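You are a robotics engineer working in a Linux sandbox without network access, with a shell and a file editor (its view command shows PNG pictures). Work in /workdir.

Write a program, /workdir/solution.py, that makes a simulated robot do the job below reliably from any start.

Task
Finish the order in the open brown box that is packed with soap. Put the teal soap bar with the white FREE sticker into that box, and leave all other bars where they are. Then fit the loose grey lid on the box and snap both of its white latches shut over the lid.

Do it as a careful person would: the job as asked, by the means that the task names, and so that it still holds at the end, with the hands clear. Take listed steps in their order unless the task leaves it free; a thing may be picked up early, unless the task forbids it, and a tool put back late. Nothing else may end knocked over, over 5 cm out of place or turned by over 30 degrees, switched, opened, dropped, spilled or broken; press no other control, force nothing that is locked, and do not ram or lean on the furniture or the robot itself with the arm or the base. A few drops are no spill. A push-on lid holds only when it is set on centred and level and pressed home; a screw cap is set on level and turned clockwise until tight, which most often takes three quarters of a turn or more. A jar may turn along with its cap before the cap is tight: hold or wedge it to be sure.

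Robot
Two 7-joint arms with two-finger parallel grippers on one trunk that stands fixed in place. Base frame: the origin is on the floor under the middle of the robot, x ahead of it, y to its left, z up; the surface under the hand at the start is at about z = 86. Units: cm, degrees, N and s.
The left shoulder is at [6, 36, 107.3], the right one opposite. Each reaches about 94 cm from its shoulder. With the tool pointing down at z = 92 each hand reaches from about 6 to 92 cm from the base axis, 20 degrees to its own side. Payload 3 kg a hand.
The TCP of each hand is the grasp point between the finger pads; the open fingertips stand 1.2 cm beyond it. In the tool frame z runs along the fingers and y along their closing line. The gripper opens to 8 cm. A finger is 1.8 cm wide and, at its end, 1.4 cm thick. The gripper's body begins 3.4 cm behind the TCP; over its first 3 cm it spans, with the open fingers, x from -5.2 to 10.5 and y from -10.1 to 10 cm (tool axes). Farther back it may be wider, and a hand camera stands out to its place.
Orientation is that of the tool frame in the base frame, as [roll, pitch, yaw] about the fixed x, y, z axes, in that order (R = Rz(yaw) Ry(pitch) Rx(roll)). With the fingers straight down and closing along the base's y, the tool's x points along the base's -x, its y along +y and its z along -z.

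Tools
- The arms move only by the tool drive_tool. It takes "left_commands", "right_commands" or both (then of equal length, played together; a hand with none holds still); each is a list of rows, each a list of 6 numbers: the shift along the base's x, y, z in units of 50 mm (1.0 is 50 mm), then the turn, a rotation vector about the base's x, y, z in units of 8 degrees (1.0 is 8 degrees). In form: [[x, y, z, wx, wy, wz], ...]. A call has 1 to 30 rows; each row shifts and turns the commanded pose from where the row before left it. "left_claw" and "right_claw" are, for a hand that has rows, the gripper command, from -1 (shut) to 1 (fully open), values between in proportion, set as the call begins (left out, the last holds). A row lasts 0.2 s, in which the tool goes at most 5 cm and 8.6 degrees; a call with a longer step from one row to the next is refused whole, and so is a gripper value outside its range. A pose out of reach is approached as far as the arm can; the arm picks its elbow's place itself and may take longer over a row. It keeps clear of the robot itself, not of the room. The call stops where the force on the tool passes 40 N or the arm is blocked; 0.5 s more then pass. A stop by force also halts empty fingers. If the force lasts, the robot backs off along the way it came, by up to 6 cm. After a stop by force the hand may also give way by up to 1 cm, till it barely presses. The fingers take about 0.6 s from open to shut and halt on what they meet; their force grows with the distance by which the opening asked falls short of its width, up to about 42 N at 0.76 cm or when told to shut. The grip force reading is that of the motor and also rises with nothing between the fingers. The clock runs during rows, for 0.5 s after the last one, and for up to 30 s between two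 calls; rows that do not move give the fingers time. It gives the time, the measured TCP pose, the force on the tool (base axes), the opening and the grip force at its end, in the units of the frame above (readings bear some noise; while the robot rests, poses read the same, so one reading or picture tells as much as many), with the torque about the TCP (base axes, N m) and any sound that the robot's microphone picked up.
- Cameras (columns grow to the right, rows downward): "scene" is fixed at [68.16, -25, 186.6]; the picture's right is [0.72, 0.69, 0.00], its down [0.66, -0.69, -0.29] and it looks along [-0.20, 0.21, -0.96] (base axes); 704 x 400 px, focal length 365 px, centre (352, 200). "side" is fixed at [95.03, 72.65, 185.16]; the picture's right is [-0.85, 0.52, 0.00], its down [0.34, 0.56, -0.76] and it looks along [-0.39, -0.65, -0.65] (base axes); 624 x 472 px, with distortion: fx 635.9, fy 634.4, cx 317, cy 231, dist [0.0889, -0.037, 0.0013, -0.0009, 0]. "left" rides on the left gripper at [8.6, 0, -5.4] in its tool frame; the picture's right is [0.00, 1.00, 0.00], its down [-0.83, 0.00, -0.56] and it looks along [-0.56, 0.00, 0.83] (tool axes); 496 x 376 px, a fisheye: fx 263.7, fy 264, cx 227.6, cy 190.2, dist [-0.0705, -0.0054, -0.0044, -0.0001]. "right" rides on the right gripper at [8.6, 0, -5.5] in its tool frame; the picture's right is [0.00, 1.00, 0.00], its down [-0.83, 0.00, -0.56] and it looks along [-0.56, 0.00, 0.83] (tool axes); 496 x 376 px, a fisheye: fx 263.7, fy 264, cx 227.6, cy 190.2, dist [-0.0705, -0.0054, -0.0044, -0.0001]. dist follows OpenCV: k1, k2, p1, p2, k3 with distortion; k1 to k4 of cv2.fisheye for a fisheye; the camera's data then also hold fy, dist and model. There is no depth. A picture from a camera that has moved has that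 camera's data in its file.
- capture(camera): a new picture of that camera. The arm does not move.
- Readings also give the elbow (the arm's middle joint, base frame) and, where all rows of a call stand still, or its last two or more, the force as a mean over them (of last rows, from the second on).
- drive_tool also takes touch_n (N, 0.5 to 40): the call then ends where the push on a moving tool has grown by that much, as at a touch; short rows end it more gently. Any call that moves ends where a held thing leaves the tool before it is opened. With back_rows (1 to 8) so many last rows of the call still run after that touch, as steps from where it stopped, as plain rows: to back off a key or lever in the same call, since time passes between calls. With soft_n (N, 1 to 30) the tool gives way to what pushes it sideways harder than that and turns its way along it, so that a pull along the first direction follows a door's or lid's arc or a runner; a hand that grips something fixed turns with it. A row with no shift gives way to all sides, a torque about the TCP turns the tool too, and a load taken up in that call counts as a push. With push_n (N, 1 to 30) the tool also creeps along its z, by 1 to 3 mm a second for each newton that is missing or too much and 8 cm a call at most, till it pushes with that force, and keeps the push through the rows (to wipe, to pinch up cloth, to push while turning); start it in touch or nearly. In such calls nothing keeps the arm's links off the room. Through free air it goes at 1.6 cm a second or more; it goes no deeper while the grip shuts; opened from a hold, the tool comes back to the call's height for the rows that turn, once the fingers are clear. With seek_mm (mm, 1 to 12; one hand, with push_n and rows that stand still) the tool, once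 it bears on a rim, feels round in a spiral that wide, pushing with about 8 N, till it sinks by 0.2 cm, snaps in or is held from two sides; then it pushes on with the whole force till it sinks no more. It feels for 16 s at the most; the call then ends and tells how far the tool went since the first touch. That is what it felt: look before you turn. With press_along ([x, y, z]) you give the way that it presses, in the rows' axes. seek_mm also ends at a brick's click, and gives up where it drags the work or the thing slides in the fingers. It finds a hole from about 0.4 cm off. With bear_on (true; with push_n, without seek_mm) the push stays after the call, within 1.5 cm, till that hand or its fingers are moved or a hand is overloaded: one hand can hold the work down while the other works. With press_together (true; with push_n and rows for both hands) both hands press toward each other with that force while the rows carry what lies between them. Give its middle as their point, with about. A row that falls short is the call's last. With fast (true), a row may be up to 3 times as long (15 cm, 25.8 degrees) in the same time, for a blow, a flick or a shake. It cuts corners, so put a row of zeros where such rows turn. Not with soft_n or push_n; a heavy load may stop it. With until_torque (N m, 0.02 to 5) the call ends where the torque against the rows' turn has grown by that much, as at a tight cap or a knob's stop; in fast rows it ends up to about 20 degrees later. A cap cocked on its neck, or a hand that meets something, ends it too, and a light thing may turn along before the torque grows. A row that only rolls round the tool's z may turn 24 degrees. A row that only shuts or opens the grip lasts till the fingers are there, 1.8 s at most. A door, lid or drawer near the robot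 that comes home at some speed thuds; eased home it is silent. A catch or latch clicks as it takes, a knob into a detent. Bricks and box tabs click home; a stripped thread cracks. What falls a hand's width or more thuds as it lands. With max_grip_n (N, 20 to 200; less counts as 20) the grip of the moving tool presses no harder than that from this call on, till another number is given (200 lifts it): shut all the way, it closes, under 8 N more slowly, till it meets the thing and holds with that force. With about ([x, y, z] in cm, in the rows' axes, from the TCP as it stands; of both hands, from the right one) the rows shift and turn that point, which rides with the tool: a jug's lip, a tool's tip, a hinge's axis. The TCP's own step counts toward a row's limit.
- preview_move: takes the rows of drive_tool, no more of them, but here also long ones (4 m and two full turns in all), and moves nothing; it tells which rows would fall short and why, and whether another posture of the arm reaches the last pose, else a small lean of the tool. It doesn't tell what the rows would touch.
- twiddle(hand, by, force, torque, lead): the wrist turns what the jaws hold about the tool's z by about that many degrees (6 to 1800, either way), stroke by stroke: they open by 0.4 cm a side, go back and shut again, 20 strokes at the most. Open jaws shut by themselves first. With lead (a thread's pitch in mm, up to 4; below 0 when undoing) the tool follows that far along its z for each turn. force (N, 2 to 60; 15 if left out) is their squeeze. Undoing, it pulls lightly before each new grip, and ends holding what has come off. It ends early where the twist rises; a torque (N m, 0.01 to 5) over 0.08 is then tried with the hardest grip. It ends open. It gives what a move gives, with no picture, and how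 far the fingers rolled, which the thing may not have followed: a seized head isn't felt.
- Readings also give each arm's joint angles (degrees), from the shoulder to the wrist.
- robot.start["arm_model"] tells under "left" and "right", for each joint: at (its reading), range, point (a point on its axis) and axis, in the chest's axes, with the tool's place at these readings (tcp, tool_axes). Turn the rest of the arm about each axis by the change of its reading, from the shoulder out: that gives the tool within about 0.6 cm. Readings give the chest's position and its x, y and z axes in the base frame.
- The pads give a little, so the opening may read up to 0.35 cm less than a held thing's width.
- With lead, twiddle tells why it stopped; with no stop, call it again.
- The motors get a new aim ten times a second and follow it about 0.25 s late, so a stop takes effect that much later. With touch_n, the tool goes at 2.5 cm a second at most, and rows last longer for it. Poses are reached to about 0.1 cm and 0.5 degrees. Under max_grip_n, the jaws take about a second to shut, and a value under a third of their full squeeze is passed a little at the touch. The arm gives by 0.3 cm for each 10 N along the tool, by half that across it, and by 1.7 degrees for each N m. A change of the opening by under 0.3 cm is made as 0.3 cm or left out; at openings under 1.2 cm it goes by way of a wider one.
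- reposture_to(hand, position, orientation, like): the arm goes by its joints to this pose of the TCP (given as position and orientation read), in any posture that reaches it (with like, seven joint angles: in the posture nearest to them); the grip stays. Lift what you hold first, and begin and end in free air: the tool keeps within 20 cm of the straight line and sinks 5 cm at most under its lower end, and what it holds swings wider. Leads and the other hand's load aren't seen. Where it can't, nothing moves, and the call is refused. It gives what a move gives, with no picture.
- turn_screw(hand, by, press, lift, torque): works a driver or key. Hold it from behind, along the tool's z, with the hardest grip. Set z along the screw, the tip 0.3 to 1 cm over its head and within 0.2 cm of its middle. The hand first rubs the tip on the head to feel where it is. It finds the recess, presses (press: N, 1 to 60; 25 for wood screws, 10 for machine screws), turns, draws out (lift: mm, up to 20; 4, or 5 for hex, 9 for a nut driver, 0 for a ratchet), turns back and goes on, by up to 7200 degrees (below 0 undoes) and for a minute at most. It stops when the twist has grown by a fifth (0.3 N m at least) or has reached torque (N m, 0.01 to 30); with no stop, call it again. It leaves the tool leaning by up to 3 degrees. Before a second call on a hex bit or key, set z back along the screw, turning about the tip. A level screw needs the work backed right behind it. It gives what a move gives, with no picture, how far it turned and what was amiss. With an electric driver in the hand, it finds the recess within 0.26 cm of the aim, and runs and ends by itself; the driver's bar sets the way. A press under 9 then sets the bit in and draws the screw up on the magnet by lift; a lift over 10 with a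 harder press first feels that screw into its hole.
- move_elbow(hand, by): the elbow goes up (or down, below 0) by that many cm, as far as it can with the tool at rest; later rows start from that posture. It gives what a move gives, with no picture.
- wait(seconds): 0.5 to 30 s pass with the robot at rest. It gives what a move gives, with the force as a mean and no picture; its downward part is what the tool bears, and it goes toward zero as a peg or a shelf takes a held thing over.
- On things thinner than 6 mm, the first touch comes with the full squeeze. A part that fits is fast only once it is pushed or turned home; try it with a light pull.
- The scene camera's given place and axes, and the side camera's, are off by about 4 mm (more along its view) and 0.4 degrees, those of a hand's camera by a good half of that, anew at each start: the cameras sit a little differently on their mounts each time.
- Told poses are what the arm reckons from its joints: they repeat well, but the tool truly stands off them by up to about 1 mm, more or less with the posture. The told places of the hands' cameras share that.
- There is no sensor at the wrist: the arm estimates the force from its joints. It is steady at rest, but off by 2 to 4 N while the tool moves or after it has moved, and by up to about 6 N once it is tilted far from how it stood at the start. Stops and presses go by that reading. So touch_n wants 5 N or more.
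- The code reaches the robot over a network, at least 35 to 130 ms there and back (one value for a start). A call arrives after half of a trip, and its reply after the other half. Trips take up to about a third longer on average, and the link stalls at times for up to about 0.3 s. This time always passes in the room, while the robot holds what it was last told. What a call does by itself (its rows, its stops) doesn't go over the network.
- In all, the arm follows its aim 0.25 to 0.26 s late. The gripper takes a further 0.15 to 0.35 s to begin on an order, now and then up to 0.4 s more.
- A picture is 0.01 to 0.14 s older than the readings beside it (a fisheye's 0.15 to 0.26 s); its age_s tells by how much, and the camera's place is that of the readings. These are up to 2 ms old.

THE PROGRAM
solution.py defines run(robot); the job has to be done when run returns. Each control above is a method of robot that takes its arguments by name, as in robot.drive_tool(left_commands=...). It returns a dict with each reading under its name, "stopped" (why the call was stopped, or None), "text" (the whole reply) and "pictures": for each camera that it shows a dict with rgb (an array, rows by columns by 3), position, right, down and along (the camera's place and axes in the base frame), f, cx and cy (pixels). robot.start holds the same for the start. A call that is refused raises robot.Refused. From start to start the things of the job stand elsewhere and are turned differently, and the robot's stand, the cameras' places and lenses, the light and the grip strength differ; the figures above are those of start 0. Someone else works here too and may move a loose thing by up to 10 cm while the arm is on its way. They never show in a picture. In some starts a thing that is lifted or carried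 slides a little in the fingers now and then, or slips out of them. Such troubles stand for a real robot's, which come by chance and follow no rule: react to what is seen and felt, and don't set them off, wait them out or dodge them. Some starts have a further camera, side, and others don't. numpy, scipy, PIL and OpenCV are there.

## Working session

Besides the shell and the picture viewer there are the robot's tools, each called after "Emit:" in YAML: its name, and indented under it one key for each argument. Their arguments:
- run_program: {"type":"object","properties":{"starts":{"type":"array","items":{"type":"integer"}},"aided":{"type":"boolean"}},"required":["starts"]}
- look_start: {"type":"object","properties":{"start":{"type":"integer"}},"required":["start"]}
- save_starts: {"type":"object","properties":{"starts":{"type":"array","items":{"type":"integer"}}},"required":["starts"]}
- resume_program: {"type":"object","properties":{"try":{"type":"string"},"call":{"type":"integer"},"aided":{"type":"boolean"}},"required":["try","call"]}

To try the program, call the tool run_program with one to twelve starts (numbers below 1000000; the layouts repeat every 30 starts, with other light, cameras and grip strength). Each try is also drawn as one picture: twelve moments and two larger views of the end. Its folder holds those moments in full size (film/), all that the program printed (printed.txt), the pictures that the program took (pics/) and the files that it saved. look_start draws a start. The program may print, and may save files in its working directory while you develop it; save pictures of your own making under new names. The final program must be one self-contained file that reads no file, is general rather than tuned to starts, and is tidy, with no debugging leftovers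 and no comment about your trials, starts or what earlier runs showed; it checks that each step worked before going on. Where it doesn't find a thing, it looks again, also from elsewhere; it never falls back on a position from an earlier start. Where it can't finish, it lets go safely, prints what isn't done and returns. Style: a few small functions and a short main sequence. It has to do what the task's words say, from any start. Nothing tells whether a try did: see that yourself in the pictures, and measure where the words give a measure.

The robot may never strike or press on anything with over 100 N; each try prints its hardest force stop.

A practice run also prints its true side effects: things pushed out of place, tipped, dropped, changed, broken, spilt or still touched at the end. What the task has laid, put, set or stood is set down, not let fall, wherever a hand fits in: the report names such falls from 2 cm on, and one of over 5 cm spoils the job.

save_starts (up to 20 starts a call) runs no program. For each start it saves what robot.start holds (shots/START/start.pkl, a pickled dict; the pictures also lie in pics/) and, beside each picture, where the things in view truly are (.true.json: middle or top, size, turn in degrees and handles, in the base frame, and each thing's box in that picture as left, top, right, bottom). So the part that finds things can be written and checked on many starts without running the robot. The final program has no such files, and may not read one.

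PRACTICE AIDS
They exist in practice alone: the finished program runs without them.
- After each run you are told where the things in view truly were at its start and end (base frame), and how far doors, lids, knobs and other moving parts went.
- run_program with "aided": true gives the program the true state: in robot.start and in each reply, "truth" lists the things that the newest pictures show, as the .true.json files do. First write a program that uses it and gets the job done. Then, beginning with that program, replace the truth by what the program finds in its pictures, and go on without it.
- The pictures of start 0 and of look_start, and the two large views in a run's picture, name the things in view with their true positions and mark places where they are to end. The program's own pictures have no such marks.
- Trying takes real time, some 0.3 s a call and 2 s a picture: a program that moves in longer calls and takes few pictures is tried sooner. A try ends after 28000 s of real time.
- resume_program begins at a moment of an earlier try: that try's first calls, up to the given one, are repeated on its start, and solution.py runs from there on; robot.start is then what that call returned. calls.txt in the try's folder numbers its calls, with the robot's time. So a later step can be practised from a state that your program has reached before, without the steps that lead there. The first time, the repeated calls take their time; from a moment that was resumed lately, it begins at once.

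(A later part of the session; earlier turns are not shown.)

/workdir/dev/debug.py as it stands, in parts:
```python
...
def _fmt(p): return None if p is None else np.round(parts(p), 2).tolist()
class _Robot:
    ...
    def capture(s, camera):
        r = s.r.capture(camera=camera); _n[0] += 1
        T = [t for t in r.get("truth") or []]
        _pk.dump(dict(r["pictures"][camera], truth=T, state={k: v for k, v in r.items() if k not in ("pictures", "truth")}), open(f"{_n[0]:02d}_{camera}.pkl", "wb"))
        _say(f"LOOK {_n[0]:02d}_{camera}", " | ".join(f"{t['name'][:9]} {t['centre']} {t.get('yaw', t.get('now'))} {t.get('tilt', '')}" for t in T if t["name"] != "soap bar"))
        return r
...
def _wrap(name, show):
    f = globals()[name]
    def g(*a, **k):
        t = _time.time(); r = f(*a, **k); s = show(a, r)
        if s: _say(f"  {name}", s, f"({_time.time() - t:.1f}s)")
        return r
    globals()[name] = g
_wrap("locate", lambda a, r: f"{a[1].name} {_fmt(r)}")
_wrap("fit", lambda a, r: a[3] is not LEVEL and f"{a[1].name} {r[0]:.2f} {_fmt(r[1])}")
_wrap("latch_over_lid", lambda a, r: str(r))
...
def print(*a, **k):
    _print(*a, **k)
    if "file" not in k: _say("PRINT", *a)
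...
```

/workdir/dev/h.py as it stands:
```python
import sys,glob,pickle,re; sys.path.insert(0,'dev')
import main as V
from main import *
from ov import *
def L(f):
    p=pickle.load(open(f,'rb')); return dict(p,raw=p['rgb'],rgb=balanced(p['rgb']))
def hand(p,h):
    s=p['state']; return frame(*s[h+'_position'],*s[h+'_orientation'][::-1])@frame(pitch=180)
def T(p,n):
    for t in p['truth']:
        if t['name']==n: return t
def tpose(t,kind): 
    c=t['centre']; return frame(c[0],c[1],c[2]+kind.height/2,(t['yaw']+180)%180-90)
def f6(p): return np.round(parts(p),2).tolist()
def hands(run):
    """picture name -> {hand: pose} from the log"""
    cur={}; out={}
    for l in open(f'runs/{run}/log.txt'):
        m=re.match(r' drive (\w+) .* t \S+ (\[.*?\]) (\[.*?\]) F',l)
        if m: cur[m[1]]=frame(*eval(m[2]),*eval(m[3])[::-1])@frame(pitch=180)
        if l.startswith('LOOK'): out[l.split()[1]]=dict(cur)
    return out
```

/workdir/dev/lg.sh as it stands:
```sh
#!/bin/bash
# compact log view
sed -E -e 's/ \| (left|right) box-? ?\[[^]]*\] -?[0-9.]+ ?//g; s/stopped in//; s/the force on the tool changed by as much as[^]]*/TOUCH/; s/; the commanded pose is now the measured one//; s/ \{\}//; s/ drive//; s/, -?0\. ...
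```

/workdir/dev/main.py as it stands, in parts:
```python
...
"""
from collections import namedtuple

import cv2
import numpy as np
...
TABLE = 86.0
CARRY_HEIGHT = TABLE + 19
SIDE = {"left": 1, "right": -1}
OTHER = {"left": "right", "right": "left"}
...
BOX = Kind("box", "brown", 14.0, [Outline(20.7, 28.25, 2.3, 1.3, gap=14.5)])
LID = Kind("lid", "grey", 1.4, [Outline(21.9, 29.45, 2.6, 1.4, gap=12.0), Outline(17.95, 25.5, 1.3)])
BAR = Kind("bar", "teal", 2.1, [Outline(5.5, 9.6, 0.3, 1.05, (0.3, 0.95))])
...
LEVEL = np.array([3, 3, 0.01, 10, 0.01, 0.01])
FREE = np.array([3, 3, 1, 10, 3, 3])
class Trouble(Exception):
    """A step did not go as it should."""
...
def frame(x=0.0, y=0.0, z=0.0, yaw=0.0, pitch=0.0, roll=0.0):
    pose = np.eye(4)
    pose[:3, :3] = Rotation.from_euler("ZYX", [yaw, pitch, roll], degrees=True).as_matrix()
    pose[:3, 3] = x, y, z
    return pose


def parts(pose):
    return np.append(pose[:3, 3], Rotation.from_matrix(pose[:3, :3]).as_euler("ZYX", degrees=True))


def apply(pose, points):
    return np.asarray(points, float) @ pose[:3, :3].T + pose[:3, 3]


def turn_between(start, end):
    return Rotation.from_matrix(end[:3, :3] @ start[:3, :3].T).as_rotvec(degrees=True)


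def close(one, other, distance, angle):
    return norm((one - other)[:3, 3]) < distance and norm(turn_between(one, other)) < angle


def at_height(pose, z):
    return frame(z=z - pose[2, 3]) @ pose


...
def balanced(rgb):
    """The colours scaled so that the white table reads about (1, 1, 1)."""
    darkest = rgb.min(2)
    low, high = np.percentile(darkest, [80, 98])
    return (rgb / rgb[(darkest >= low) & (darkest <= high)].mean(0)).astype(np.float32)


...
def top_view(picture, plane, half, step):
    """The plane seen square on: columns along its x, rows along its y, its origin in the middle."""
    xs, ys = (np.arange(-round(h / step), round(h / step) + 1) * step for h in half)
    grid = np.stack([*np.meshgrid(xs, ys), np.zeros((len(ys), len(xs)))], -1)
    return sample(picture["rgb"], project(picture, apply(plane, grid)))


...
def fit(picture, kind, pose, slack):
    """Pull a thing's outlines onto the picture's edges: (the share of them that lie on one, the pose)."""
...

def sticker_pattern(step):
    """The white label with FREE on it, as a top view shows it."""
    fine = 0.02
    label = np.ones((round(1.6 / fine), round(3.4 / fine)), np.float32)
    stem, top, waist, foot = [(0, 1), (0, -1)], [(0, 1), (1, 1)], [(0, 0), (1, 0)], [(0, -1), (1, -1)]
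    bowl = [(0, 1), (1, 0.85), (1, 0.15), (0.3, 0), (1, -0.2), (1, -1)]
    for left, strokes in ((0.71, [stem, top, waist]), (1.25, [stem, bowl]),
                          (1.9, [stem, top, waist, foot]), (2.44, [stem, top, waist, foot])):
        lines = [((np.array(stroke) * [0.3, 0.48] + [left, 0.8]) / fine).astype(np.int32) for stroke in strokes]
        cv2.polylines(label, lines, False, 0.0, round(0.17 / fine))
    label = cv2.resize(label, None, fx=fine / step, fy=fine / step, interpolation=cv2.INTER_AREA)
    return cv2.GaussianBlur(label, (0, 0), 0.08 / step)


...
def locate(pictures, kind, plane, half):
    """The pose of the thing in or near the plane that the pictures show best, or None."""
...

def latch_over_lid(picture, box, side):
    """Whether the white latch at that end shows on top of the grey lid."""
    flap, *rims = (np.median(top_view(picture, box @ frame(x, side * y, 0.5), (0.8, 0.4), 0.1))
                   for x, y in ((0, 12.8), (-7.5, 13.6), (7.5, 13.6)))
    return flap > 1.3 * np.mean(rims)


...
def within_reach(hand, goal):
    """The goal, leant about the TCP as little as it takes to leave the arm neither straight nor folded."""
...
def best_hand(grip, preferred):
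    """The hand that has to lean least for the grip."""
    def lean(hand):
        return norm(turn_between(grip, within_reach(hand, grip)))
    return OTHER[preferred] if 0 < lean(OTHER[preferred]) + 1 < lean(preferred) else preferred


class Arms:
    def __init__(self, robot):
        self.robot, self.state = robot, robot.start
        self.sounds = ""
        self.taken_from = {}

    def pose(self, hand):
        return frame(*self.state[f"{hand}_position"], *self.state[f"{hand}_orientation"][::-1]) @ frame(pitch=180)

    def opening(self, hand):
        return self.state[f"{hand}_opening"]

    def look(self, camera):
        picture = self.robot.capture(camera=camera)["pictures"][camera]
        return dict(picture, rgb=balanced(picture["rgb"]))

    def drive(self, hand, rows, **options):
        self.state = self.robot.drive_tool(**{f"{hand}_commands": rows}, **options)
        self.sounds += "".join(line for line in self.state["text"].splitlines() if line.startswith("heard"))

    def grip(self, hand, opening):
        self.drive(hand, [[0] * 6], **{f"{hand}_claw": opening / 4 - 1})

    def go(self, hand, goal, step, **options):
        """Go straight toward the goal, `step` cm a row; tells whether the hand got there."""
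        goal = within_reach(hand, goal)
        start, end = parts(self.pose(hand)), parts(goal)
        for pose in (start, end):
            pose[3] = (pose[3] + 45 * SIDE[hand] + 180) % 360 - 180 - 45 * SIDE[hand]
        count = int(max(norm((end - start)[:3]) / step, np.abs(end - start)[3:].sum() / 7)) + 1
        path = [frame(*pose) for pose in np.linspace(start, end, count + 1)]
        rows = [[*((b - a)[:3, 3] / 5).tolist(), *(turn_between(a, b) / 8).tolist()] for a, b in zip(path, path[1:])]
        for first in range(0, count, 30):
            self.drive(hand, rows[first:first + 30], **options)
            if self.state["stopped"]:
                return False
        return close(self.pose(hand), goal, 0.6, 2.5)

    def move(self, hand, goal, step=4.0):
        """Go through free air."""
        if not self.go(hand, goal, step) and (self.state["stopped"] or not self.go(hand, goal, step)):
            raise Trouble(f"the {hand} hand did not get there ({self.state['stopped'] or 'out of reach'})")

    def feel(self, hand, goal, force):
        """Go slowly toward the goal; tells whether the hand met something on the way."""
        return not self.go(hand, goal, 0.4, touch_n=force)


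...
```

```bash
cd /workdir && cp dev/main.py dev/main_v1.py && python3 - <<'EOF'
s=open('dev/main.py').read()
head,tail=s.split('class Arms:')
head=head.replace('''from collections import namedtuple
''','''from collections import namedtuple
from contextlib import suppress
''')
head=head.replace('''def sticker_pattern(step):''','''def measure(picture, kind, pose):
    """The thing's pose with its height and tilt: the best fit from several places round the given one."""
    starts = [pose @ frame(x, y) for x in (0, 1.5, -1.5) for y in (0, 1.5, -1.5)]
    share, pose = max((fit(picture, kind, start, FREE) for start in starts), key=lambda item: item[0])
    if share < 0.6:
        raise Trouble(f"the {kind.name} does not show where it should be")
    return pose


def sticker_pattern(step):''')
new='''class Arms:
    def __init__(self, robot):
        self.robot, self.state = robot, robot.start
        self.sounds = ""
        self.taken_from = {}

    def pose(self, hand):
        return frame(*self.state[f"{hand}_position"], *self.state[f"{hand}_orientation"][::-1]) @ frame(pitch=180)

    def opening(self, hand):
        return self.state[f"{hand}_opening"]

    def look(self, camera):
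        picture = self.robot.capture(camera=camera)["pictures"][camera]
        return dict(picture, rgb=balanced(picture["rgb"]))

    def drive(self, hand, rows, **options):
        try:
            self.state = self.robot.drive_tool(**{f"{hand}_commands": rows}, **options)
        except self.robot.Refused as refusal:
            raise Trouble(f"a move was refused ({refusal})")
        self.sounds += "".join(line for line in self.state["text"].splitlines() if line.startswith("heard"))
        if "left the tool" in (self.state["stopped"] or ""):
            self.taken_from.pop(hand, None)
            raise Trouble(f"what the {hand} hand held slipped out")

    def grip(self, hand, opening):
        self.drive(hand, [[0] * 6], **{f"{hand}_claw": opening / 4 - 1})

    def go(self, hand, goal, step, **options):
        """Go straight toward the goal, `step` cm a row; tells whether the hand got there."""
        goal = within_reach(hand, goal)
        start, end = parts(self.pose(hand)), parts(goal)
        for pose in (start, end):
            pose[3] = (pose[3] + 45 * SIDE[hand] + 180) % 360 - 180 - 45 * SIDE[hand]
        count = int(max(norm((end - start)[:3]) / step, np.abs(end - start)[3:].sum() / 7)) + 1
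        path = [frame(*pose) for pose in np.linspace(start, end, count + 1)]
        rows = [[*((b - a)[:3, 3] / 5).tolist(), *(turn_between(a, b) / 8).tolist()] for a, b in zip(path, path[1:])]
        for first in range(0, count, 30):
            self.drive(hand, rows[first:first + 30], **options)
            if self.state["stopped"]:
                return False
        return close(self.pose(hand), goal, 0.6, 2.5)

    def move(self, hand, goal, step=4.0):
        """Go through free air."""
        if not self.go(hand, goal, step) and (self.state["stopped"] or not self.go(hand, goal, step)):
            raise Trouble(f"the {hand} hand did not get there ({self.state['stopped'] or 'out of reach'})")

    def feel(self, hand, goal, force, step=0.4):
        """Go slowly toward the goal; tells whether the hand met something on the way."""
        self.go(hand, goal, step, touch_n=force)
        return bool(self.state["stopped"])


# ---------------------------------------------------------------- steps

def survey(arms, kind):
    """Look over the table, from one place after another, until the thing is found."""
    for x, y in ((48, 5), (38, 12), (58, 15), (45, -3)):
        for hand in sorted(SIDE, key=lambda hand: -SIDE[hand] * (y - arms.pose("left")[1, 3] + 19)):
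            arms.move(hand, frame(x, y + 19 * SIDE[hand], TABLE + 37, pitch=15))
        pictures = [arms.look(camera) for camera in ("left", "right", "scene")]
        pose = locate(pictures, kind, frame(60, 5, TABLE + kind.height), (45, 55))
        if pose is not None:
            return pose
    raise Trouble(f"the {kind.name} is nowhere to be seen")


def close_in(arms, hand, kind, thing, views):
    """Take the hand through its views of the thing, starting over whenever that is not where it was."""
    for _ in range(4):
        for view in views:
            arms.move(hand, thing @ view)
            seen = locate([arms.look(hand)], kind, thing, (26, 26) if kind is not BAR else (18, 18))
            if seen is None or not close(seen, thing, 1.5, 6):
                thing = thing if seen is None else seen
                break
            thing = seen
        else:
            return thing
    raise Trouble(f"the {kind.name} is not where it was seen")


def watch_pose(hand):
    """From over the box's end on that hand's side, its camera looks straight into the box."""
    return frame(-3, 17 * SIDE[hand], 21, yaw=-90 * SIDE[hand], pitch=-15)


def watch(arms, kind, thing):
    """The mean of where the two hands see the box, or the lid on it."""
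    return frame(*np.mean([parts(close_in(arms, hand, kind, thing, [watch_pose(hand)])) for hand in SIDE], 0))


def take(arms, hand, grip, width):
    """Come down on the grip and shut the fingers on something of that width."""
    arms.feel(hand, grip, 8)
    if arms.pose(hand)[2, 3] > grip[2, 3] + 0.6:
        raise Trouble("a finger landed on something")
    arms.grip(hand, 0)
    arms.taken_from[hand] = arms.pose(hand)
    if abs(arms.opening(hand) - width) > 0.5:
        raise Trouble("the fingers did not get a proper hold")


def release(arms, hand):
    """Open the fingers a little and draw them up."""
    arms.grip(hand, min(arms.opening(hand) + 1.6, 8))
    del arms.taken_from[hand]
    arms.move(hand, frame(z=8) @ arms.pose(hand))


def pick_bar(arms, box):
    bar = survey(arms, BAR)
    hand = best_hand(at_height(bar, TABLE + 2), "left" if bar[1, 3] > 0 else "right")
    side, idle = SIDE[hand], OTHER[hand]
    arms.move(idle, box @ watch_pose(idle) if side * bar[1, 3] > 0 else frame(55, -55 * side, TABLE + 45))
    if (bar @ frame(yaw=90 + 60 * side))[0, 0] < 0:
        bar = bar @ frame(yaw=180)
    arms.grip(hand, 8)
    arms.move(hand, at_height(bar @ frame(yaw=90), TABLE + 25))
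    bar = close_in(arms, hand, BAR, bar, [frame(z=14, yaw=90), frame(z=4, yaw=90)])
    arms.move(hand, bar @ frame(z=4, yaw=90))
    take(arms, hand, bar @ frame(z=-0.2, yaw=90), 6.1)
    arms.move(hand, frame(z=8) @ arms.pose(hand), 2.5)
    return hand


def lay_in_box(arms, hand, box):
    """Carry the bar in over the nearer end of the box and set it down on the bars there."""
    side, end = SIDE[hand], np.sign(apply(inv(box), arms.pose(hand)[:3, 3])[1])
    for y in (28 * end, 5 * side):
        arms.move(hand, at_height(box @ frame(-2.5, y, yaw=-90 * side), CARRY_HEIGHT), 2.5)
    box = close_in(arms, OTHER[hand], BOX, box, [watch_pose(OTHER[hand])])
    spot = box @ frame(-2.5, 5 * side, yaw=-90 * side)
    arms.move(hand, at_height(spot, CARRY_HEIGHT - 2), 2.5)
    if not arms.feel(hand, spot @ frame(z=-6), 6) or arms.pose(hand)[2, 3] > box[2, 3] - 1:
        raise Trouble("the bar did not come to rest in the box")
    release(arms, hand)
    arms.move(hand, spot @ frame(z=12))
    return box


def bar_in_box(arms, box):
    return locate([arms.look(hand) for hand in SIDE], BAR, box @ frame(z=-3.2), (14, 18)) is not None


def pack_bar(arms):
    box = watch(arms, BOX, survey(arms, BOX))
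    if not bar_in_box(arms, box):
        box = lay_in_box(arms, pick_bar(arms, box), box)
        if not bar_in_box(arms, box):
            raise Trouble("the bar does not show in the box")
    return box


def press_on(arms, hand, grip, seat):
    """Line the held lid up over its seat, as the other hand sees the two, and press until it snaps on."""
    arms.sounds = ""
    for x, y in ((0, 0), (0, 0), (0.25, 0), (-0.25, 0), (0, 0.25), (0, -0.25)):
        aim = seat @ frame(x, y)
        for _ in range(2):
            arms.move(hand, frame(z=2.5) @ aim @ grip, 2)
            grip = inv(measure(arms.look(OTHER[hand]), LID, arms.pose(hand) @ inv(grip))) @ arms.pose(hand)
        arms.move(hand, frame(z=2.5) @ aim @ grip, 2)
        arms.feel(hand, frame(z=-1) @ aim @ grip, 8)
        if "snap" in arms.sounds:
            return
    raise Trouble("the lid did not snap onto the box")


def fit_lid(arms, box):
    lid = survey(arms, LID)
    hand = best_hand(lid @ frame(-10), "right")
    watcher, grip = OTHER[hand], frame(-10, 0, 0.35, yaw=-90 * SIDE[hand])
    box = close_in(arms, watcher, BOX, box, [watch_pose(watcher)])
    seat = measure(arms.look(watcher), BOX, box) @ frame(z=0.3)
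    arms.grip(hand, 4.8)
    lid = close_in(arms, hand, LID, lid, [frame(-3, 4 * SIDE[hand], 24, yaw=-90 * SIDE[hand])])
    arms.move(hand, lid @ frame(z=3.5) @ grip)
    take(arms, hand, lid @ grip, 2.1)
    for place in (arms.pose(hand), seat @ grip):
        arms.move(hand, at_height(place, CARRY_HEIGHT), 2)
    press_on(arms, hand, grip, seat)
    release(arms, hand)
    arms.move(hand, box @ watch_pose(hand))
    if not close(measure(arms.look(watcher), LID, seat), seat, 0.7, 2):
        raise Trouble("the lid does not sit on the box")
    return box @ frame(z=0.3)


def shut_latch(arms, hand, lid):
    """With shut fingers, lift the hanging flap from below, fold it over the lid and press it home."""
    side, lid = SIDE[hand], watch(arms, LID, lid)

    def beside(out, up):
        return lid @ frame(0, side * (14.25 + out), up - 1.2, yaw=-90 * side, pitch=-45)

    arms.grip(hand, 0)
    arms.sounds = ""
    arms.move(hand, beside(7, 5))
    for out, up in ((6, -3.2), (2.9, -3.2), (2.9, 2), (1.5, 3.3), (-1, 3.3)):
        arms.feel(hand, beside(out, up), 15)
    if "click" not in arms.sounds:
        arms.feel(hand, beside(-1, 2.4), 15, 0.1)
    arms.move(hand, beside(2, 8))
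    arms.move(hand, lid @ watch_pose(hand))
    if "click" not in arms.sounds or not latch_over_lid(arms.look(hand), lid, side):
        raise Trouble(f"the {hand} latch did not shut")


def clear_hands(arms):
    """Set back what a hand still holds, and raise both hands."""
    for hand, place in list(arms.taken_from.items()):
        if arms.opening(hand) > 0.5 and not close(arms.pose(hand), place, 1, 5):
            for pose in (arms.pose(hand), place):
                arms.go(hand, at_height(pose, CARRY_HEIGHT), 2.5)
            arms.go(hand, frame(z=3) @ place, 2.5)
            arms.feel(hand, frame(z=-0.5) @ place, 6)
        release(arms, hand)
    for hand in SIDE:
        if arms.pose(hand)[2, 3] < TABLE + 25:
            arms.go(hand, at_height(arms.pose(hand), TABLE + 27), 4)


def attempt(step, arms, *details):
    """Do a step, beginning anew with empty hands if it goes wrong."""
    for _ in range(6):
        try:
            return step(arms, *details)
        except Trouble as trouble:
            print(f"{step.__name__}: {trouble}")
        with suppress(Trouble):
            clear_hands(arms)
    raise Trouble(f"{step.__name__} failed")


def run(robot):
    arms = Arms(robot)
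    to_do = ["put the bar in the box", "fit the lid", "shut the left latch", "shut the right latch"]
    with suppress(Trouble):
        box = attempt(pack_bar, arms)
        to_do.pop(0)
        lid = attempt(fit_lid, arms, box)
        to_do.pop(0)
        for hand in SIDE:
            attempt(shut_latch, arms, hand, lid)
            to_do.pop(0)
    print("Not done: " + ", ".join(to_do) if to_do else "Done.")
'''
head=head.replace('''def latch_over_lid(picture, box, side):''','''def latch_over_lid(picture, lid, side):''').replace('top_view(picture, box @ frame(x, side * y, 0.5)','top_view(picture, lid @ frame(x, side * y, 0.2)')
open('dev/main.py','w').write(head+new)
d=open('dev/debug.py').read()
d=d.replace('''_wrap("fit", lambda a, r: a[3] is not LEVEL and f"{a[1].name} {r[0]:.2f} {_fmt(r[1])}")''','''_shares = []
_wrap("fit", lambda a, r: a[3] is not LEVEL and _shares.append(r[0]))
_wrap("measure", lambda a, r: f"{a[1].name} {max(_shares[-9:]):.2f} {_fmt(r)}")
_wrap("watch", lambda a, r: f"{a[1].name} {_fmt(r)}")''')
open('dev/debug.py','w').write(d)
EOF
cat dev/main.py dev/debug.py > solution.py && python3 -c "import solution" && rm -f log.txt; python3 -m pyflakes dev/main.py 2>/dev/null; wc -l dev/main.py
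```

```text
521 dev/main.py
```

Emit:
run_program:
  starts: [33,35,39,47,51,60,61,62]
  aided: true

```text
start 33: the program ran to its end; ended at 244 s after 131 calls; force stops 0; side effects: none; picture: runs/011_start33/film.png
truly, at the start (base frame, cm): stickered soap bar middle [71.7, 22.5, 87.0], turned 19.0 degrees; storage box middle [63.7, -13.2, 93.0], turned -88.0 degrees; left box-one latch middle [63.1, 1.6, 98.2], turned to 170.0 degrees (shut 0.0, open 170.0); right box-one latch middle [64.2, -28.1, 98.2], turned to 170.0 degrees (shut 0.0, open 170.0); soap bar middle [61.2, -7.3, 93.6], turned -88.0 degrees; soap bar middle [60.5, -7.5, 91.5], turned -88.0 degrees; soap bar middle [61.6, -18.9, 93.6], turned -87.0 degrees; soap bar middle [68.4, -7.0, 93.7], turned -89.0 degrees
truly, at the end (base frame, cm): stickered soap bar middle [61.2, -9.3, 95.7], turned -88.0 degrees; storage box middle [63.7, -13.1, 93.0], turned -88.0 degrees; left box-one latch middle [63.2, 0.7, 100.1], turned to -0.0 degrees (shut 0.0, open 170.0); right box-one latch middle [64.2, -26.9, 100.1], turned to -0.0 degrees (shut 0.0, open 170.0); box lid middle [63.7, -13.1, 99.6], turned -87.0 degrees; soap bar middle [61.6, -18.8, 93.6], turned -87.0 degrees; soap bar middle [61.2, -7.2, 93.6], turned -88.0 degrees; soap bar middle [68.8, -18.7, 93.6], turned -87.0 degrees; soap bar middle [68.3, -6.9, 93.6], turned -89.0 degrees; soap bar middle [61.0, -19.0, 91.5], turned -88.0 degrees; soap bar middle [68.4, -18.8, 91.5], turned -88.0 degrees; soap bar middle [60.6, -19.1, 89.4], turned -88.0 degrees; soap bar middle [78.8, 9.6, 87.0], turned -90.0 degrees
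truly, parts that move: left box-one latch turns from 0 (shut) to 170 (open) degrees: 170 at the start, -0 to 170 on the way, -0 at the end; right box-one latch turns from 0 (shut) to 170 (open) degrees: 170 at the start, -0 to 170 on the way, -0 at the end
pack_bar: a finger landed on something
Done.

start 35: the program ran to its end; ended at 162 s after 94 calls; force stops 0; side effects: none; picture: runs/011_start35/film.png
truly, at the start (base frame, cm): stickered soap bar middle [44.5, 21.9, 87.0], turned -29.0 degrees; storage box middle [68.7, -13.2, 93.0], turned -88.0 degrees; left box-one latch middle [68.1, 1.6, 98.2], turned to 170.0 degrees (shut 0.0, open 170.0); right box-one latch middle [69.2, -28.1, 98.2], turned to 170.0 degrees (shut 0.0, open 170.0); soap bar middle [66.6, -18.9, 93.6], turned -87.0 degrees; soap bar middle [66.0, -19.1, 91.5], turned -88.0 degrees; soap bar middle [73.9, -18.7, 93.7], turned -86.0 degrees; soap bar middle [65.6, -19.2, 89.4], turned -88.0 degrees; soap bar middle [73.5, -18.9, 91.6], turned -87.0 degrees
truly, at the end (base frame, cm): stickered soap bar middle [65.9, -8.7, 95.7], turned -88.0 degrees; storage box middle [68.7, -13.3, 93.0], turned -88.0 degrees; left box-one latch middle [68.1, 0.5, 100.1], turned to -0.0 degrees (shut 0.0, open 170.0); right box-one latch middle [69.2, -27.1, 100.1], turned to -0.0 degrees (shut 0.0, open 170.0); box lid middle [68.7, -13.3, 99.6], turned -88.0 degrees; soap bar middle [66.2, -7.3, 93.6], turned -88.0 degrees; soap bar middle [66.6, -18.9, 93.6], turned -87.0 degrees; soap bar middle [73.3, -7.0, 93.6], turned -89.0 degrees; soap bar middle [73.8, -18.8, 93.6], turned -87.0 degrees; soap bar middle [66.0, -19.1, 91.5], turned -88.0 degrees; soap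 bar middle [73.4, -18.9, 91.5], turned -87.0 degrees; soap bar middle [65.6, -19.2, 89.4], turned -88.0 degrees; soap bar middle [65.1, -7.6, 89.4], turned -88.0 degrees; soap bar middle [65.2, -19.2, 87.3], turned -88.0 degrees; soap bar middle [64.8, -7.6, 87.3], turned -88.0 degrees; soap bar middle [83.8, 9.7, 87.0], turned -89.0 degrees
truly, parts that move: left box-one latch turns from 0 (shut) to 170 (open) degrees: 170 at the start, -0 to 170 on the way, -0 at the end; right box-one latch turns from 0 (shut) to 170 (open) degrees: 170 at the start, -0 to 170 on the way, -0 at the end
Done.

start 39: the program ran to its end; ended at 162 s after 92 calls; force stops 0; side effects: none; picture: runs/011_start39/film.png
truly, at the start (base frame, cm): stickered soap bar middle [39.8, 30.3, 87.0], turned 154.0 degrees; storage box middle [68.7, -13.3, 93.0], turned -88.0 degrees; left box-one latch middle [68.1, 1.6, 98.2], turned to 170.0 degrees (shut 0.0, open 170.0); right box-one latch middle [69.2, -28.1, 98.2], turned to 170.0 degrees (shut 0.0, open 170.0); soap bar middle [66.6, -18.9, 93.6], turned -87.0 degrees; soap bar middle [78.1, 35.4, 88.4], turned -150.0 degrees; soap bar middle [66.0, -19.1, 91.5], turned -88.0 degrees; soap bar middle [66.2, -7.4, 93.6], turned -88.0 degrees; soap bar middle [65.6, -19.2, 89.4], turned -88.0 degrees; soap bar middle [83.8, 9.7, 87.0], turned -89.0 degrees; soap bar middle [76.7, 39.9, 87.0], turned -164.0 degrees; soap bar middle [73.4, -7.0, 93.7], turned -89.0 degrees; soap bar middle [73.8, -18.7, 93.7], turned -86.0 degrees; soap bar middle [73.0, 46.5, 89.1], turned -122.0 degrees; soap bar middle [65.5, -7.5, 91.5], turned -88.0 degrees; soap bar middle [65.2, -19.2, 87.3], turned -88.0 degrees
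truly, at the end (base frame, cm): stickered soap bar middle [66.2, -9.2, 95.7], turned 92.0 degrees; storage box middle [68.7, -13.3, 93.0], turned -88.0 degrees; left box-one latch middle [68.1, 0.5, 100.1], turned to -0.0 degrees (shut 0.0, open 170.0); right box-one latch middle [69.2, -27.1, 100.1], turned to -0.0 degrees (shut 0.0, open 170.0); box lid middle [68.7, -13.3, 99.6], turned -88.0 degrees; soap bar middle [66.2, -7.4, 93.6], turned -88.0 degrees; soap bar middle [66.6, -19.0, 93.6], turned -87.0 degrees; soap bar middle [73.3, -7.0, 93.6], turned -89.0 degrees; soap bar middle [73.8, -18.8, 93.6], turned -87.0 degrees; soap bar middle [83.8, 9.7, 87.0], turned -89.0 degrees
truly, parts that move: left box-one latch turns from 0 (shut) to 170 (open) degrees: 170 at the start, -0 to 170 on the way, -0 at the end; right box-one latch turns from 0 (shut) to 170 (open) degrees: 170 at the start, -0 to 170 on the way, -0 at the end
Done.

start 47: the program ran to its end; ended at 233 s after 128 calls; force stops 0; side effects: none; picture: runs/011_start47/film.png
truly, at the start (base frame, cm): stickered soap bar middle [77.7, 27.1, 87.0], turned -40.0 degrees; storage box middle [73.7, -8.3, 93.0], turned -88.0 degrees; left box-one latch middle [73.1, 6.6, 98.2], turned to 170.0 degrees (shut 0.0, open 170.0); right box-one latch middle [74.2, -23.1, 98.2], turned to 170.0 degrees (shut 0.0, open 170.0); soap bar middle [71.6, -14.0, 93.6], turned -87.0 degrees; soap bar middle [71.0, -14.1, 91.5], turned -88.0 degrees
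truly, at the end (base frame, cm): stickered soap bar middle [71.6, -5.1, 95.7], turned -88.0 degrees; storage box middle [73.7, -8.0, 93.0], turned -88.0 degrees; left box-one latch middle [73.2, 5.8, 100.1], turned to -0.0 degrees (shut 0.0, open 170.0); right box-one latch middle [74.2, -21.8, 100.1], turned to -0.0 degrees (shut 0.0, open 170.0); box lid middle [73.7, -8.0, 99.6], turned -88.0 degrees; soap bar middle [71.6, -13.7, 93.6], turned -87.0 degrees; soap bar middle [71.2, -2.1, 93.6], turned -88.0 degrees; soap bar middle [78.9, -13.5, 93.6], turned -87.0 degrees; soap bar middle [78.4, -1.8, 93.6], turned -89.0 degrees; soap bar middle [70.5, -2.3, 91.5], turned -88.0 degrees; soap bar middle [78.5, -13.7, 91.5], turned -87.0 degrees; soap bar middle [88.8, 14.7, 87.0], turned -89.0 degrees
truly, parts that move: left box-one latch turns from 0 (shut) to 170 (open) degrees: 170 at the start, -0 to 170 on the way, -0 at the end; right box-one latch turns from 0 (shut) to 170 (open) degrees: 170 at the start, -0 to 170 on the way, -0 at the end
pack_bar: the bar is not where it was seen
Done.

start 51: the program ran to its end; ended at 532 s after 274 calls; force stops 0; side effects: none; picture: runs/011_start51/film.png
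truly, at the start (base frame, cm): stickered soap bar middle [48.7, 37.0, 87.0], turned -126.0 degrees; storage box middle [68.7, -13.3, 93.0], turned -88.0 degrees; left box-one latch middle [68.1, 1.6, 98.2], turned to 170.0 degrees (shut 0.0, open 170.0); right box-one latch middle [69.2, -28.1, 98.2], turned to 170.0 degrees (shut 0.0, open 170.0); soap bar middle [66.2, -7.4, 93.6], turned -88.0 degrees; soap bar middle [66.6, -18.9, 93.6], turned -87.0 degrees
truly, at the end (base frame, cm): 
truly, parts that move: left box-one latch turns from 0 (shut) to 170 (open) degrees: 170 at the start, 170 to 170 on the way, 170 at the end; right box-one latch turns from 0 (shut) to 170 (open) degrees: 170 at the start, 170 to 170 on the way, 170 at the end
pack_bar: the box is not where it was seen
pack_bar: the box is not where it was seen
pack_bar: the box is not where it was seen
pack_bar: the box is not where it was seen
pack_bar: the box is not where it was seen
pack_bar: the box is not where it was seen
Not done: put the bar in the box, fit the lid, shut the left latch, shut the right latch

start 60: the program ran to its end; ended at 247 s after 131 calls; force stops 0; side effects: none; picture: runs/011_start60/film.png
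truly, at the start (base frame, cm): stickered soap bar middle [47.8, 16.0, 87.0], turned 30.0 degrees; storage box middle [68.7, -13.2, 93.0], turned -88.0 degrees; left box-one latch middle [68.1, 1.6, 98.2], turned to 170.0 degrees (shut 0.0, open 170.0); right box-one latch middle [69.2, -28.1, 98.2], turned to 170.0 degrees (shut 0.0, open 170.0); soap bar middle [66.6, -18.9, 93.6], turned -87.0 degrees; soap bar middle [66.0, -19.1, 91.5], turned -88.0 degrees; soap bar middle [65.6, -19.2, 89.4], turned -88.0 degrees; soap bar middle [73.9, -18.7, 93.7], turned -86.0 degrees; soap bar middle [66.2, -7.3, 93.6], turned -88.0 degrees; soap bar middle [73.5, -18.9, 91.6], turned -87.0 degrees; box lid middle [44.0, -10.0, 86.7], turned -90.0 degrees; soap bar middle [65.5, -7.5, 91.5], turned -88.0 degrees
truly, at the end (base frame, cm): stickered soap bar middle [66.5, -9.4, 95.7], turned 92.0 degrees; storage box middle [68.7, -13.3, 93.0], turned -88.0 degrees; left box-one latch middle [68.1, 0.6, 100.1], turned to -0.0 degrees (shut 0.0, open 170.0); right box-one latch middle [69.2, -27.1, 100.1], turned to -0.0 degrees (shut 0.0, open 170.0); box lid middle [68.7, -13.3, 99.6], turned -88.0 degrees; soap bar middle [66.2, -7.4, 93.6], turned -88.0 degrees; soap bar middle [66.6, -18.9, 93.6], turned -87.0 degrees; soap bar middle [73.8, -18.8, 93.6], turned -87.0 degrees; soap bar middle [73.3, -7.0, 93.6], turned -89.0 degrees; soap bar middle [66.0, -19.1, 91.5], turned -88.0 degrees; soap bar middle [65.5, -7.5, 91.5], turned -88.0 degrees; soap bar middle [65.6, -19.2, 89.4], turned -88.0 degrees; soap bar middle [65.1, -7.6, 89.4], turned -88.0 degrees; soap bar middle [83.8, 9.7, 87.0], turned -89.0 degrees
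truly, parts that move: left box-one latch turns from 0 (shut) to 170 (open) degrees: 170 at the start, -0 to 170 on the way, -0 at the end; right box-one latch turns from 0 (shut) to 170 (open) degrees: 170 at the start, -0 to 170 on the way, -0 at the end
pack_bar: what the left hand held slipped out
Done.

start 61: the program ran to its end; ended at 172 s after 99 calls; force stops 0; side effects: none; picture: runs/011_start61/film.png
truly, at the start (base frame, cm): stickered soap bar middle [43.6, 35.7, 87.0], turned -41.0 degrees; storage box middle [73.7, -3.3, 93.0], turned -88.0 degrees; left box-one latch middle [73.1, 11.6, 98.2], turned to 170.0 degrees (shut 0.0, open 170.0); right box-one latch middle [74.2, -18.1, 98.2], turned to 170.0 degrees (shut 0.0, open 170.0); soap bar middle [71.6, -9.0, 93.6], turned -87.0 degrees; soap bar middle [71.0, -9.1, 91.5], turned -88.0 degrees; soap bar middle [71.2, 2.6, 93.6], turned -88.0 degrees; soap bar middle [70.6, -9.2, 89.4], turned -88.0 degrees; soap bar middle [70.5, 2.5, 91.5], turned -88.0 degrees
truly, at the end (base frame, cm): stickered soap bar middle [71.1, 0.9, 95.7], turned -88.0 degrees; storage box middle [73.7, -3.1, 93.0], turned -88.0 degrees; left box-one latch middle [73.2, 10.7, 100.1], turned to -0.0 degrees (shut 0.0, open 170.0); right box-one latch middle [74.2, -16.9, 100.1], turned to -0.0 degrees (shut 0.0, open 170.0); box lid middle [73.7, -3.1, 99.6], turned -88.0 degrees; soap bar middle [71.6, -8.8, 93.6], turned -87.0 degrees; soap bar middle [71.2, 2.8, 93.6], turned -88.0 degrees; soap bar middle [78.8, -8.6, 93.6], turned -87.0 degrees; soap bar middle [78.4, 3.1, 93.6], turned -89.0 degrees; soap bar middle [71.0, -9.0, 91.5], turned -88.0 degrees; soap bar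 middle [78.4, -8.8, 91.5], turned -87.0 degrees; soap bar middle [88.8, 19.7, 87.0], turned -89.0 degrees
truly, parts that move: left box-one latch turns from 0 (shut) to 170 (open) degrees: 170 at the start, -0 to 170 on the way, -0 at the end; right box-one latch turns from 0 (shut) to 170 (open) degrees: 170 at the start, -0 to 170 on the way, -0 at the end
Done.

start 62: the program ran to its end; ended at 167 s after 92 calls; force stops 0; side effects: none; picture: runs/011_start62/film.png
truly, at the start (base frame, cm): stickered soap bar middle [58.3, 36.7, 87.0], turned -146.0 degrees; storage box middle [68.7, -8.2, 93.0], turned -88.0 degrees; left box-one latch middle [68.1, 6.6, 98.2], turned to 170.0 degrees (shut 0.0, open 170.0); right box-one latch middle [69.2, -23.1, 98.2], turned to 170.0 degrees (shut 0.0, open 170.0); soap bar middle [66.6, -13.9, 93.6], turned -87.0 degrees; soap bar middle [66.0, -14.1, 91.5], turned -88.0 degrees; soap bar middle [73.9, -13.7, 93.7], turned -86.0 degrees; soap bar middle [65.6, -14.2, 89.4], turned -88.0 degrees; soap bar middle [73.5, -13.9, 91.6], turned -87.0 degrees; soap bar middle [66.2, -2.3, 93.6], turned -88.0 degrees; soap bar middle [65.2, -14.2, 87.3], turned -88.0 degrees; soap bar middle [73.1, -14.0, 89.5], turned -87.0 degrees; soap bar middle [65.5, -2.5, 91.5], turned -88.0 degrees; soap bar middle [73.4, -2.0, 93.7], turned -89.0 degrees; soap bar middle [65.1, -2.6, 89.4], turned -88.0 degrees; soap bar middle [73.0, -2.2, 91.6], turned -89.0 degrees
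truly, at the end (base frame, cm): stickered soap bar middle [65.9, -3.2, 95.7], turned -88.0 degrees; storage box middle [68.7, -8.2, 93.0], turned -88.0 degrees; left box-one latch middle [68.2, 5.6, 100.1], turned to -0.0 degrees (shut 0.0, open 170.0); right box-one latch middle [69.2, -22.1, 100.1], turned to -0.0 degrees (shut 0.0, open 170.0); box lid middle [68.7, -8.2, 99.6], turned -88.0 degrees; soap bar middle [66.2, -2.3, 93.6], turned -88.0 degrees; soap bar middle [66.6, -13.9, 93.6], turned -87.0 degrees; soap bar middle [73.4, -2.0, 93.6], turned -89.0 degrees; soap bar middle [73.8, -13.7, 93.6], turned -87.0 degrees; soap bar middle [66.0, -14.1, 91.5], turned -88.0 degrees; soap bar middle [73.4, -13.9, 91.5], turned -87.0 degrees; soap bar middle [65.1, -2.6, 89.4], turned -88.0 degrees; soap bar middle [65.6, -14.2, 89.4], turned -88.0 degrees; soap bar middle [64.8, -2.6, 87.3], turned -88.0 degrees; soap bar middle [65.2, -14.1, 87.3], turned -88.0 degrees; soap bar middle [83.8, 14.7, 87.0], turned -89.0 degrees
truly, parts that move: left box-one latch turns from 0 (shut) to 170 (open) degrees: 170 at the start, 0 to 170 on the way, -0 at the end; right box-one latch turns from 0 (shut) to 170 (open) degrees: 170 at the start, -0 to 170 on the way, -0 at the end
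Done.
```

```bash
cd /workdir && bash dev/lg.sh runs/011_start51/log.txt | sed -E 's/el \[[^]]*\]//' | head -24; echo; bash dev/lg.sh runs/011_start47/log.txt | sed -E 's/el \[[^]]*\]//' | grep -E "LOOK|locate|PRINT" | sed -n 15,32p | cut -c1-100
```

```text
 left n=4 t 1.5 [47.99,24.0,123.04] [-179.7,-14.9,179.8] F [-0.1,0.3,0.5] op 7.99  
 right n=7 t 3.5 [47.97,-13.96,123.02] [-179.7,-14.8,-179.8] F [0.1,-0.5,-0.4] op 7.99  
LOOK 01_left bar [48.7,37.0,87.0] -126.0 0 | box [68.7,-13.3,93.0] -88.0 0 | lid [44.0,-10.0,86.7] -90.0 0
LOOK 02_right bar [48.7,37.0,87.0] -126.0 0 | box [68.7,-13.3,93.0] -88.0 0 | lid [44.0,-10.0,86.7] -90.0 0
LOOK 03_scene bar [48.7,37.0,87.0] -126.0 0 | box [68.7,-13.3,93.0] -88.0 0 | lid [44.0,-10.0,86.7] -90.0 0
  locate box [69.42,-13.14,100.0,2.54] (10.9s)
 left n=17 t 12.4 [65.73,3.8,120.94] [-180.0,14.8,92.5] F [-0.6,0.6,-0.4] op 7.99  
LOOK 04_left bar [48.7,37.0,87.0] -126.0 0 | box [68.7,-13.3,93.0] -88.0 0 | lid [44.0,-10.0,86.7] -90.0 0
  locate box [68.37,-13.17,100.0,2.06] (0.9s)
 right n=18 t 17.7 [67.21,-30.35,121.04] [180.0,14.7,-87.5] F [-0.9,0.7,-0.3] op 7.99  
LOOK 05_right bar [48.7,37.0,87.0] -126.0 0 | box [68.7,-13.3,93.0] -88.0 0
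  locate box [68.8,-13.42,100.0,1.02] (1.1s)
  watch box [68.59,-13.3,100.0,1.54] (27.2s)
LOOK 06_left bar [48.7,37.0,87.0] -126.0 0 | box [68.7,-13.3,93.0] -88.0 0
LOOK 07_right bar [48.7,37.0,87.0] -126.0 0 | box [68.7,-13.3,93.0] -88.0 0
  locate bar None (1.0s)
 left n=17 t 24.0 [47.96,23.98,123.01] [-179.9,-14.8,-180.0] F [1.1,-0.4,-0.3] op 7.99  
 right n=18 t 28.4 [47.94,-13.9,123.05] [-179.8,-14.6,-180.0] F [0.2,1.2,-0.4] op 7.99  
LOOK 08_left bar [48.7,37.0,87.0] -126.0 0 | box [68.7,-13.3,93.0] -88.0 0 | lid [44.0,-10.0,86.7] -90.0 0
LOOK 09_right bar [48.7,37.0,87.0] -126.0 0 | box [68.7,-13.3,93.0] -88.0 0 | lid [44.0,-10.0,86.7] -90.0 0
LOOK 10_scene bar [48.7,37.0,87.0] -126.0 0 | box [68.7,-13.3,93.0] -88.0 0 | lid [44.0,-10.0,86.7] -90.0 0
  locate bar [48.31,36.59,88.1,-36.66] (6.5s)
 right n=18 t 38.9 [66.18,-30.47,121.09] [179.8,14.7,-88.1] F [0.0,1.3,-1.2] op 7.99  
 left n=1 {'left_claw': 1.0} t 39.7 [47.99,23.97,123.01] [-180.0,-14.8,179.8] F [-0.8,-0.7,-0.2] op 7.99  

  locate bar [77.16,27.04,88.1,50.41] (16.1s)
LOOK 11_left bar [77.7,27.1,87.0] -40.0 0 | box [73.7,-8.3,93.0] -88.0 0
  locate bar [80.49,24.75,88.1,-129.67] (0.6s)
LOOK 12_left bar [77.7,27.1,87.0] -40.0 0 | box [73.7,-8.3,93.0] -88.0 0
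  locate bar [77.13,27.45,88.1,-129.83] (0.6s)
LOOK 13_left bar [77.7,27.1,87.0] -40.0 0 | box [73.7,-8.3,93.0] -88.0 0
  locate bar [77.05,27.48,88.1,-129.76] (0.5s)
LOOK 14_left 
  locate bar [71.05,29.27,88.1,-127.84] (0.9s)
LOOK 15_left 
  locate bar [67.66,30.02,88.1,-129.85] (0.3s)
PRINT pack_bar: the bar is not where it was seen
LOOK 16_left bar [68.3,29.7,87.0] -40.0 0 | box [73.7,-8.3,93.0] -88.0 0 | lid [49.0,-5.0,86.7] -90.
LOOK 17_right bar [68.3,29.7,87.0] -40.0 0 | box [73.7,-8.3,93.0] -88.0 0 | lid [49.0,-5.0,86.7] -90
LOOK 18_scene bar [68.3,29.7,87.0] -40.0 0 | box [73.7,-8.3,93.0] -88.0 0 | lid [49.0,-5.0,86.7] -90
  locate box [73.17,-8.36,100.0,2.24] (3.5s)
LOOK 19_left bar [68.3,29.7,87.0] -40.0 0 | box [73.7,-8.3,93.0] -88.0 0 | lid [49.0,-5.0,86.7] -90.
  locate box [73.44,-7.47,100.0,2.41] (0.9s)
```

```bash
cd /workdir && bash dev/lg.sh runs/011_start51/log.txt | sed -E 's/el \[[^]]*\]//' | sed -n 34,52p | cut -c1-110; cat dev/ov.py; python3 - <<'EOF'
import sys; sys.path.insert(0,'dev')
from h import *
r='runs/011_start51/'
import glob
ims=[]
for n in ['05_right','13_right','14_right']:
    p=L(r+n+'.pkl'); ims.append(p['raw'])
cv2.imwrite('view/a.jpg',np.hstack(ims)[...,::-1])
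EOF
```

```text
 left n=1 {'left_claw': -1.0} t 53.7 [49.11,37.47,87.94] [-179.7,-0.2,53.1] F [-0.8,0.7,0.0] op 6.06  
 left n=4 t 55.2 [49.03,37.56,95.92] [-179.7,-0.2,53.1] F [0.1,0.1,-2.8] op 6.06  
 left n=12 t 58.2 [65.41,14.6,105.0] [179.6,0.1,91.5] F [0.1,0.2,-2.7] op 6.06  
 left n=10 t 60.9 [65.9,-8.38,105.08] [-180.0,-0.2,91.7] F [-1.7,0.9,-1.9] op 6.06  
 right n=1 t 61.7 [66.06,-30.41,120.96] [179.7,15.2,-88.8] F [-0.6,1.9,0.3] op 7.99  
LOOK 13_right bar [65.9,-9.0,104.1] -88.0 0 | box [68.7,-13.3,93.0] -88.0 0
  locate box None (0.8s)
 right n=1 t 63.5 [66.06,-30.44,120.99] [-179.7,14.6,-88.2] F [-0.5,1.6,0.4] op 7.99  
LOOK 14_right bar [65.9,-9.0,104.1] -88.0 0 | box [68.7,-13.3,93.0] -88.0 0
  locate box None (1.0s)
 right n=1 t 65.5 [65.98,-30.3,120.99] [179.8,15.2,-88.3] F [-0.5,1.7,0.1] op 7.99  
LOOK 15_right bar [65.9,-9.0,104.1] -88.0 0 | box [68.7,-13.3,93.0] -88.0 0
  locate box None (1.0s)
 right n=1 t 67.1 [66.08,-30.32,121.06] [-179.7,15.1,-88.6] F [-0.2,1.2,-0.4] op 7.99  
LOOK 16_right bar [65.9,-9.0,104.1] -88.0 0 | box [68.7,-13.3,93.0] -88.0 0
  locate box None (1.7s)
PRINT pack_bar: the box is not where it was seen
 left n=1 t 69.0 [65.9,-8.38,105.02] [-180.0,-0.2,91.7] F [-1.4,0.6,-2.2] op 6.06  
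 left n=20 t 73.6 [49.05,37.43,105.01] [-179.6,-0.1,53.4] F [0.0,-0.8,-1.8] op 6.06  
import sys; sys.path.insert(0,'dev')
import numpy as np, cv2
def overlay(V,p,items,sc=2,crop=True):
    im=cv2.resize(np.clip(p["rgb"]*220,0,255).astype(np.uint8)[...,::-1].copy(),None,fx=sc,fy=sc,interpolation=cv2.INTER_CUBIC)
    for kind,pose,col in items:
        pts,_=V.silhouette(kind,pose,p['position']); U=(V.project(p,V.apply(pose,pts))+.5)*sc-.5
        for u in U: cv2.circle(im,tuple(np.round(u).astype(int)),1,col,-1)
    if crop:
        U=U[U[:,0]>0]; a=np.maximum(U.min(0)-30,0).astype(int); b=(U.max(0)+30).astype(int); im=im[a[1]:b[1],a[0]:b[0]]
    return im
def sheet(ims,cols,out='view/a.jpg'):
    H=max(i.shape[0] for i in ims);W=max(i.shape[1] for i in ims)
    ims=[cv2.copyMakeBorder(i,0,H-i.shape[0],0,W-i.shape[1],0) for i in ims]
    while len(ims)%cols: ims.append(ims[0]*0)
    cv2.imwrite(out,np.vstack([np.hstack(ims[k:k+cols]) for k in range(0,len(ims),cols)]))
```

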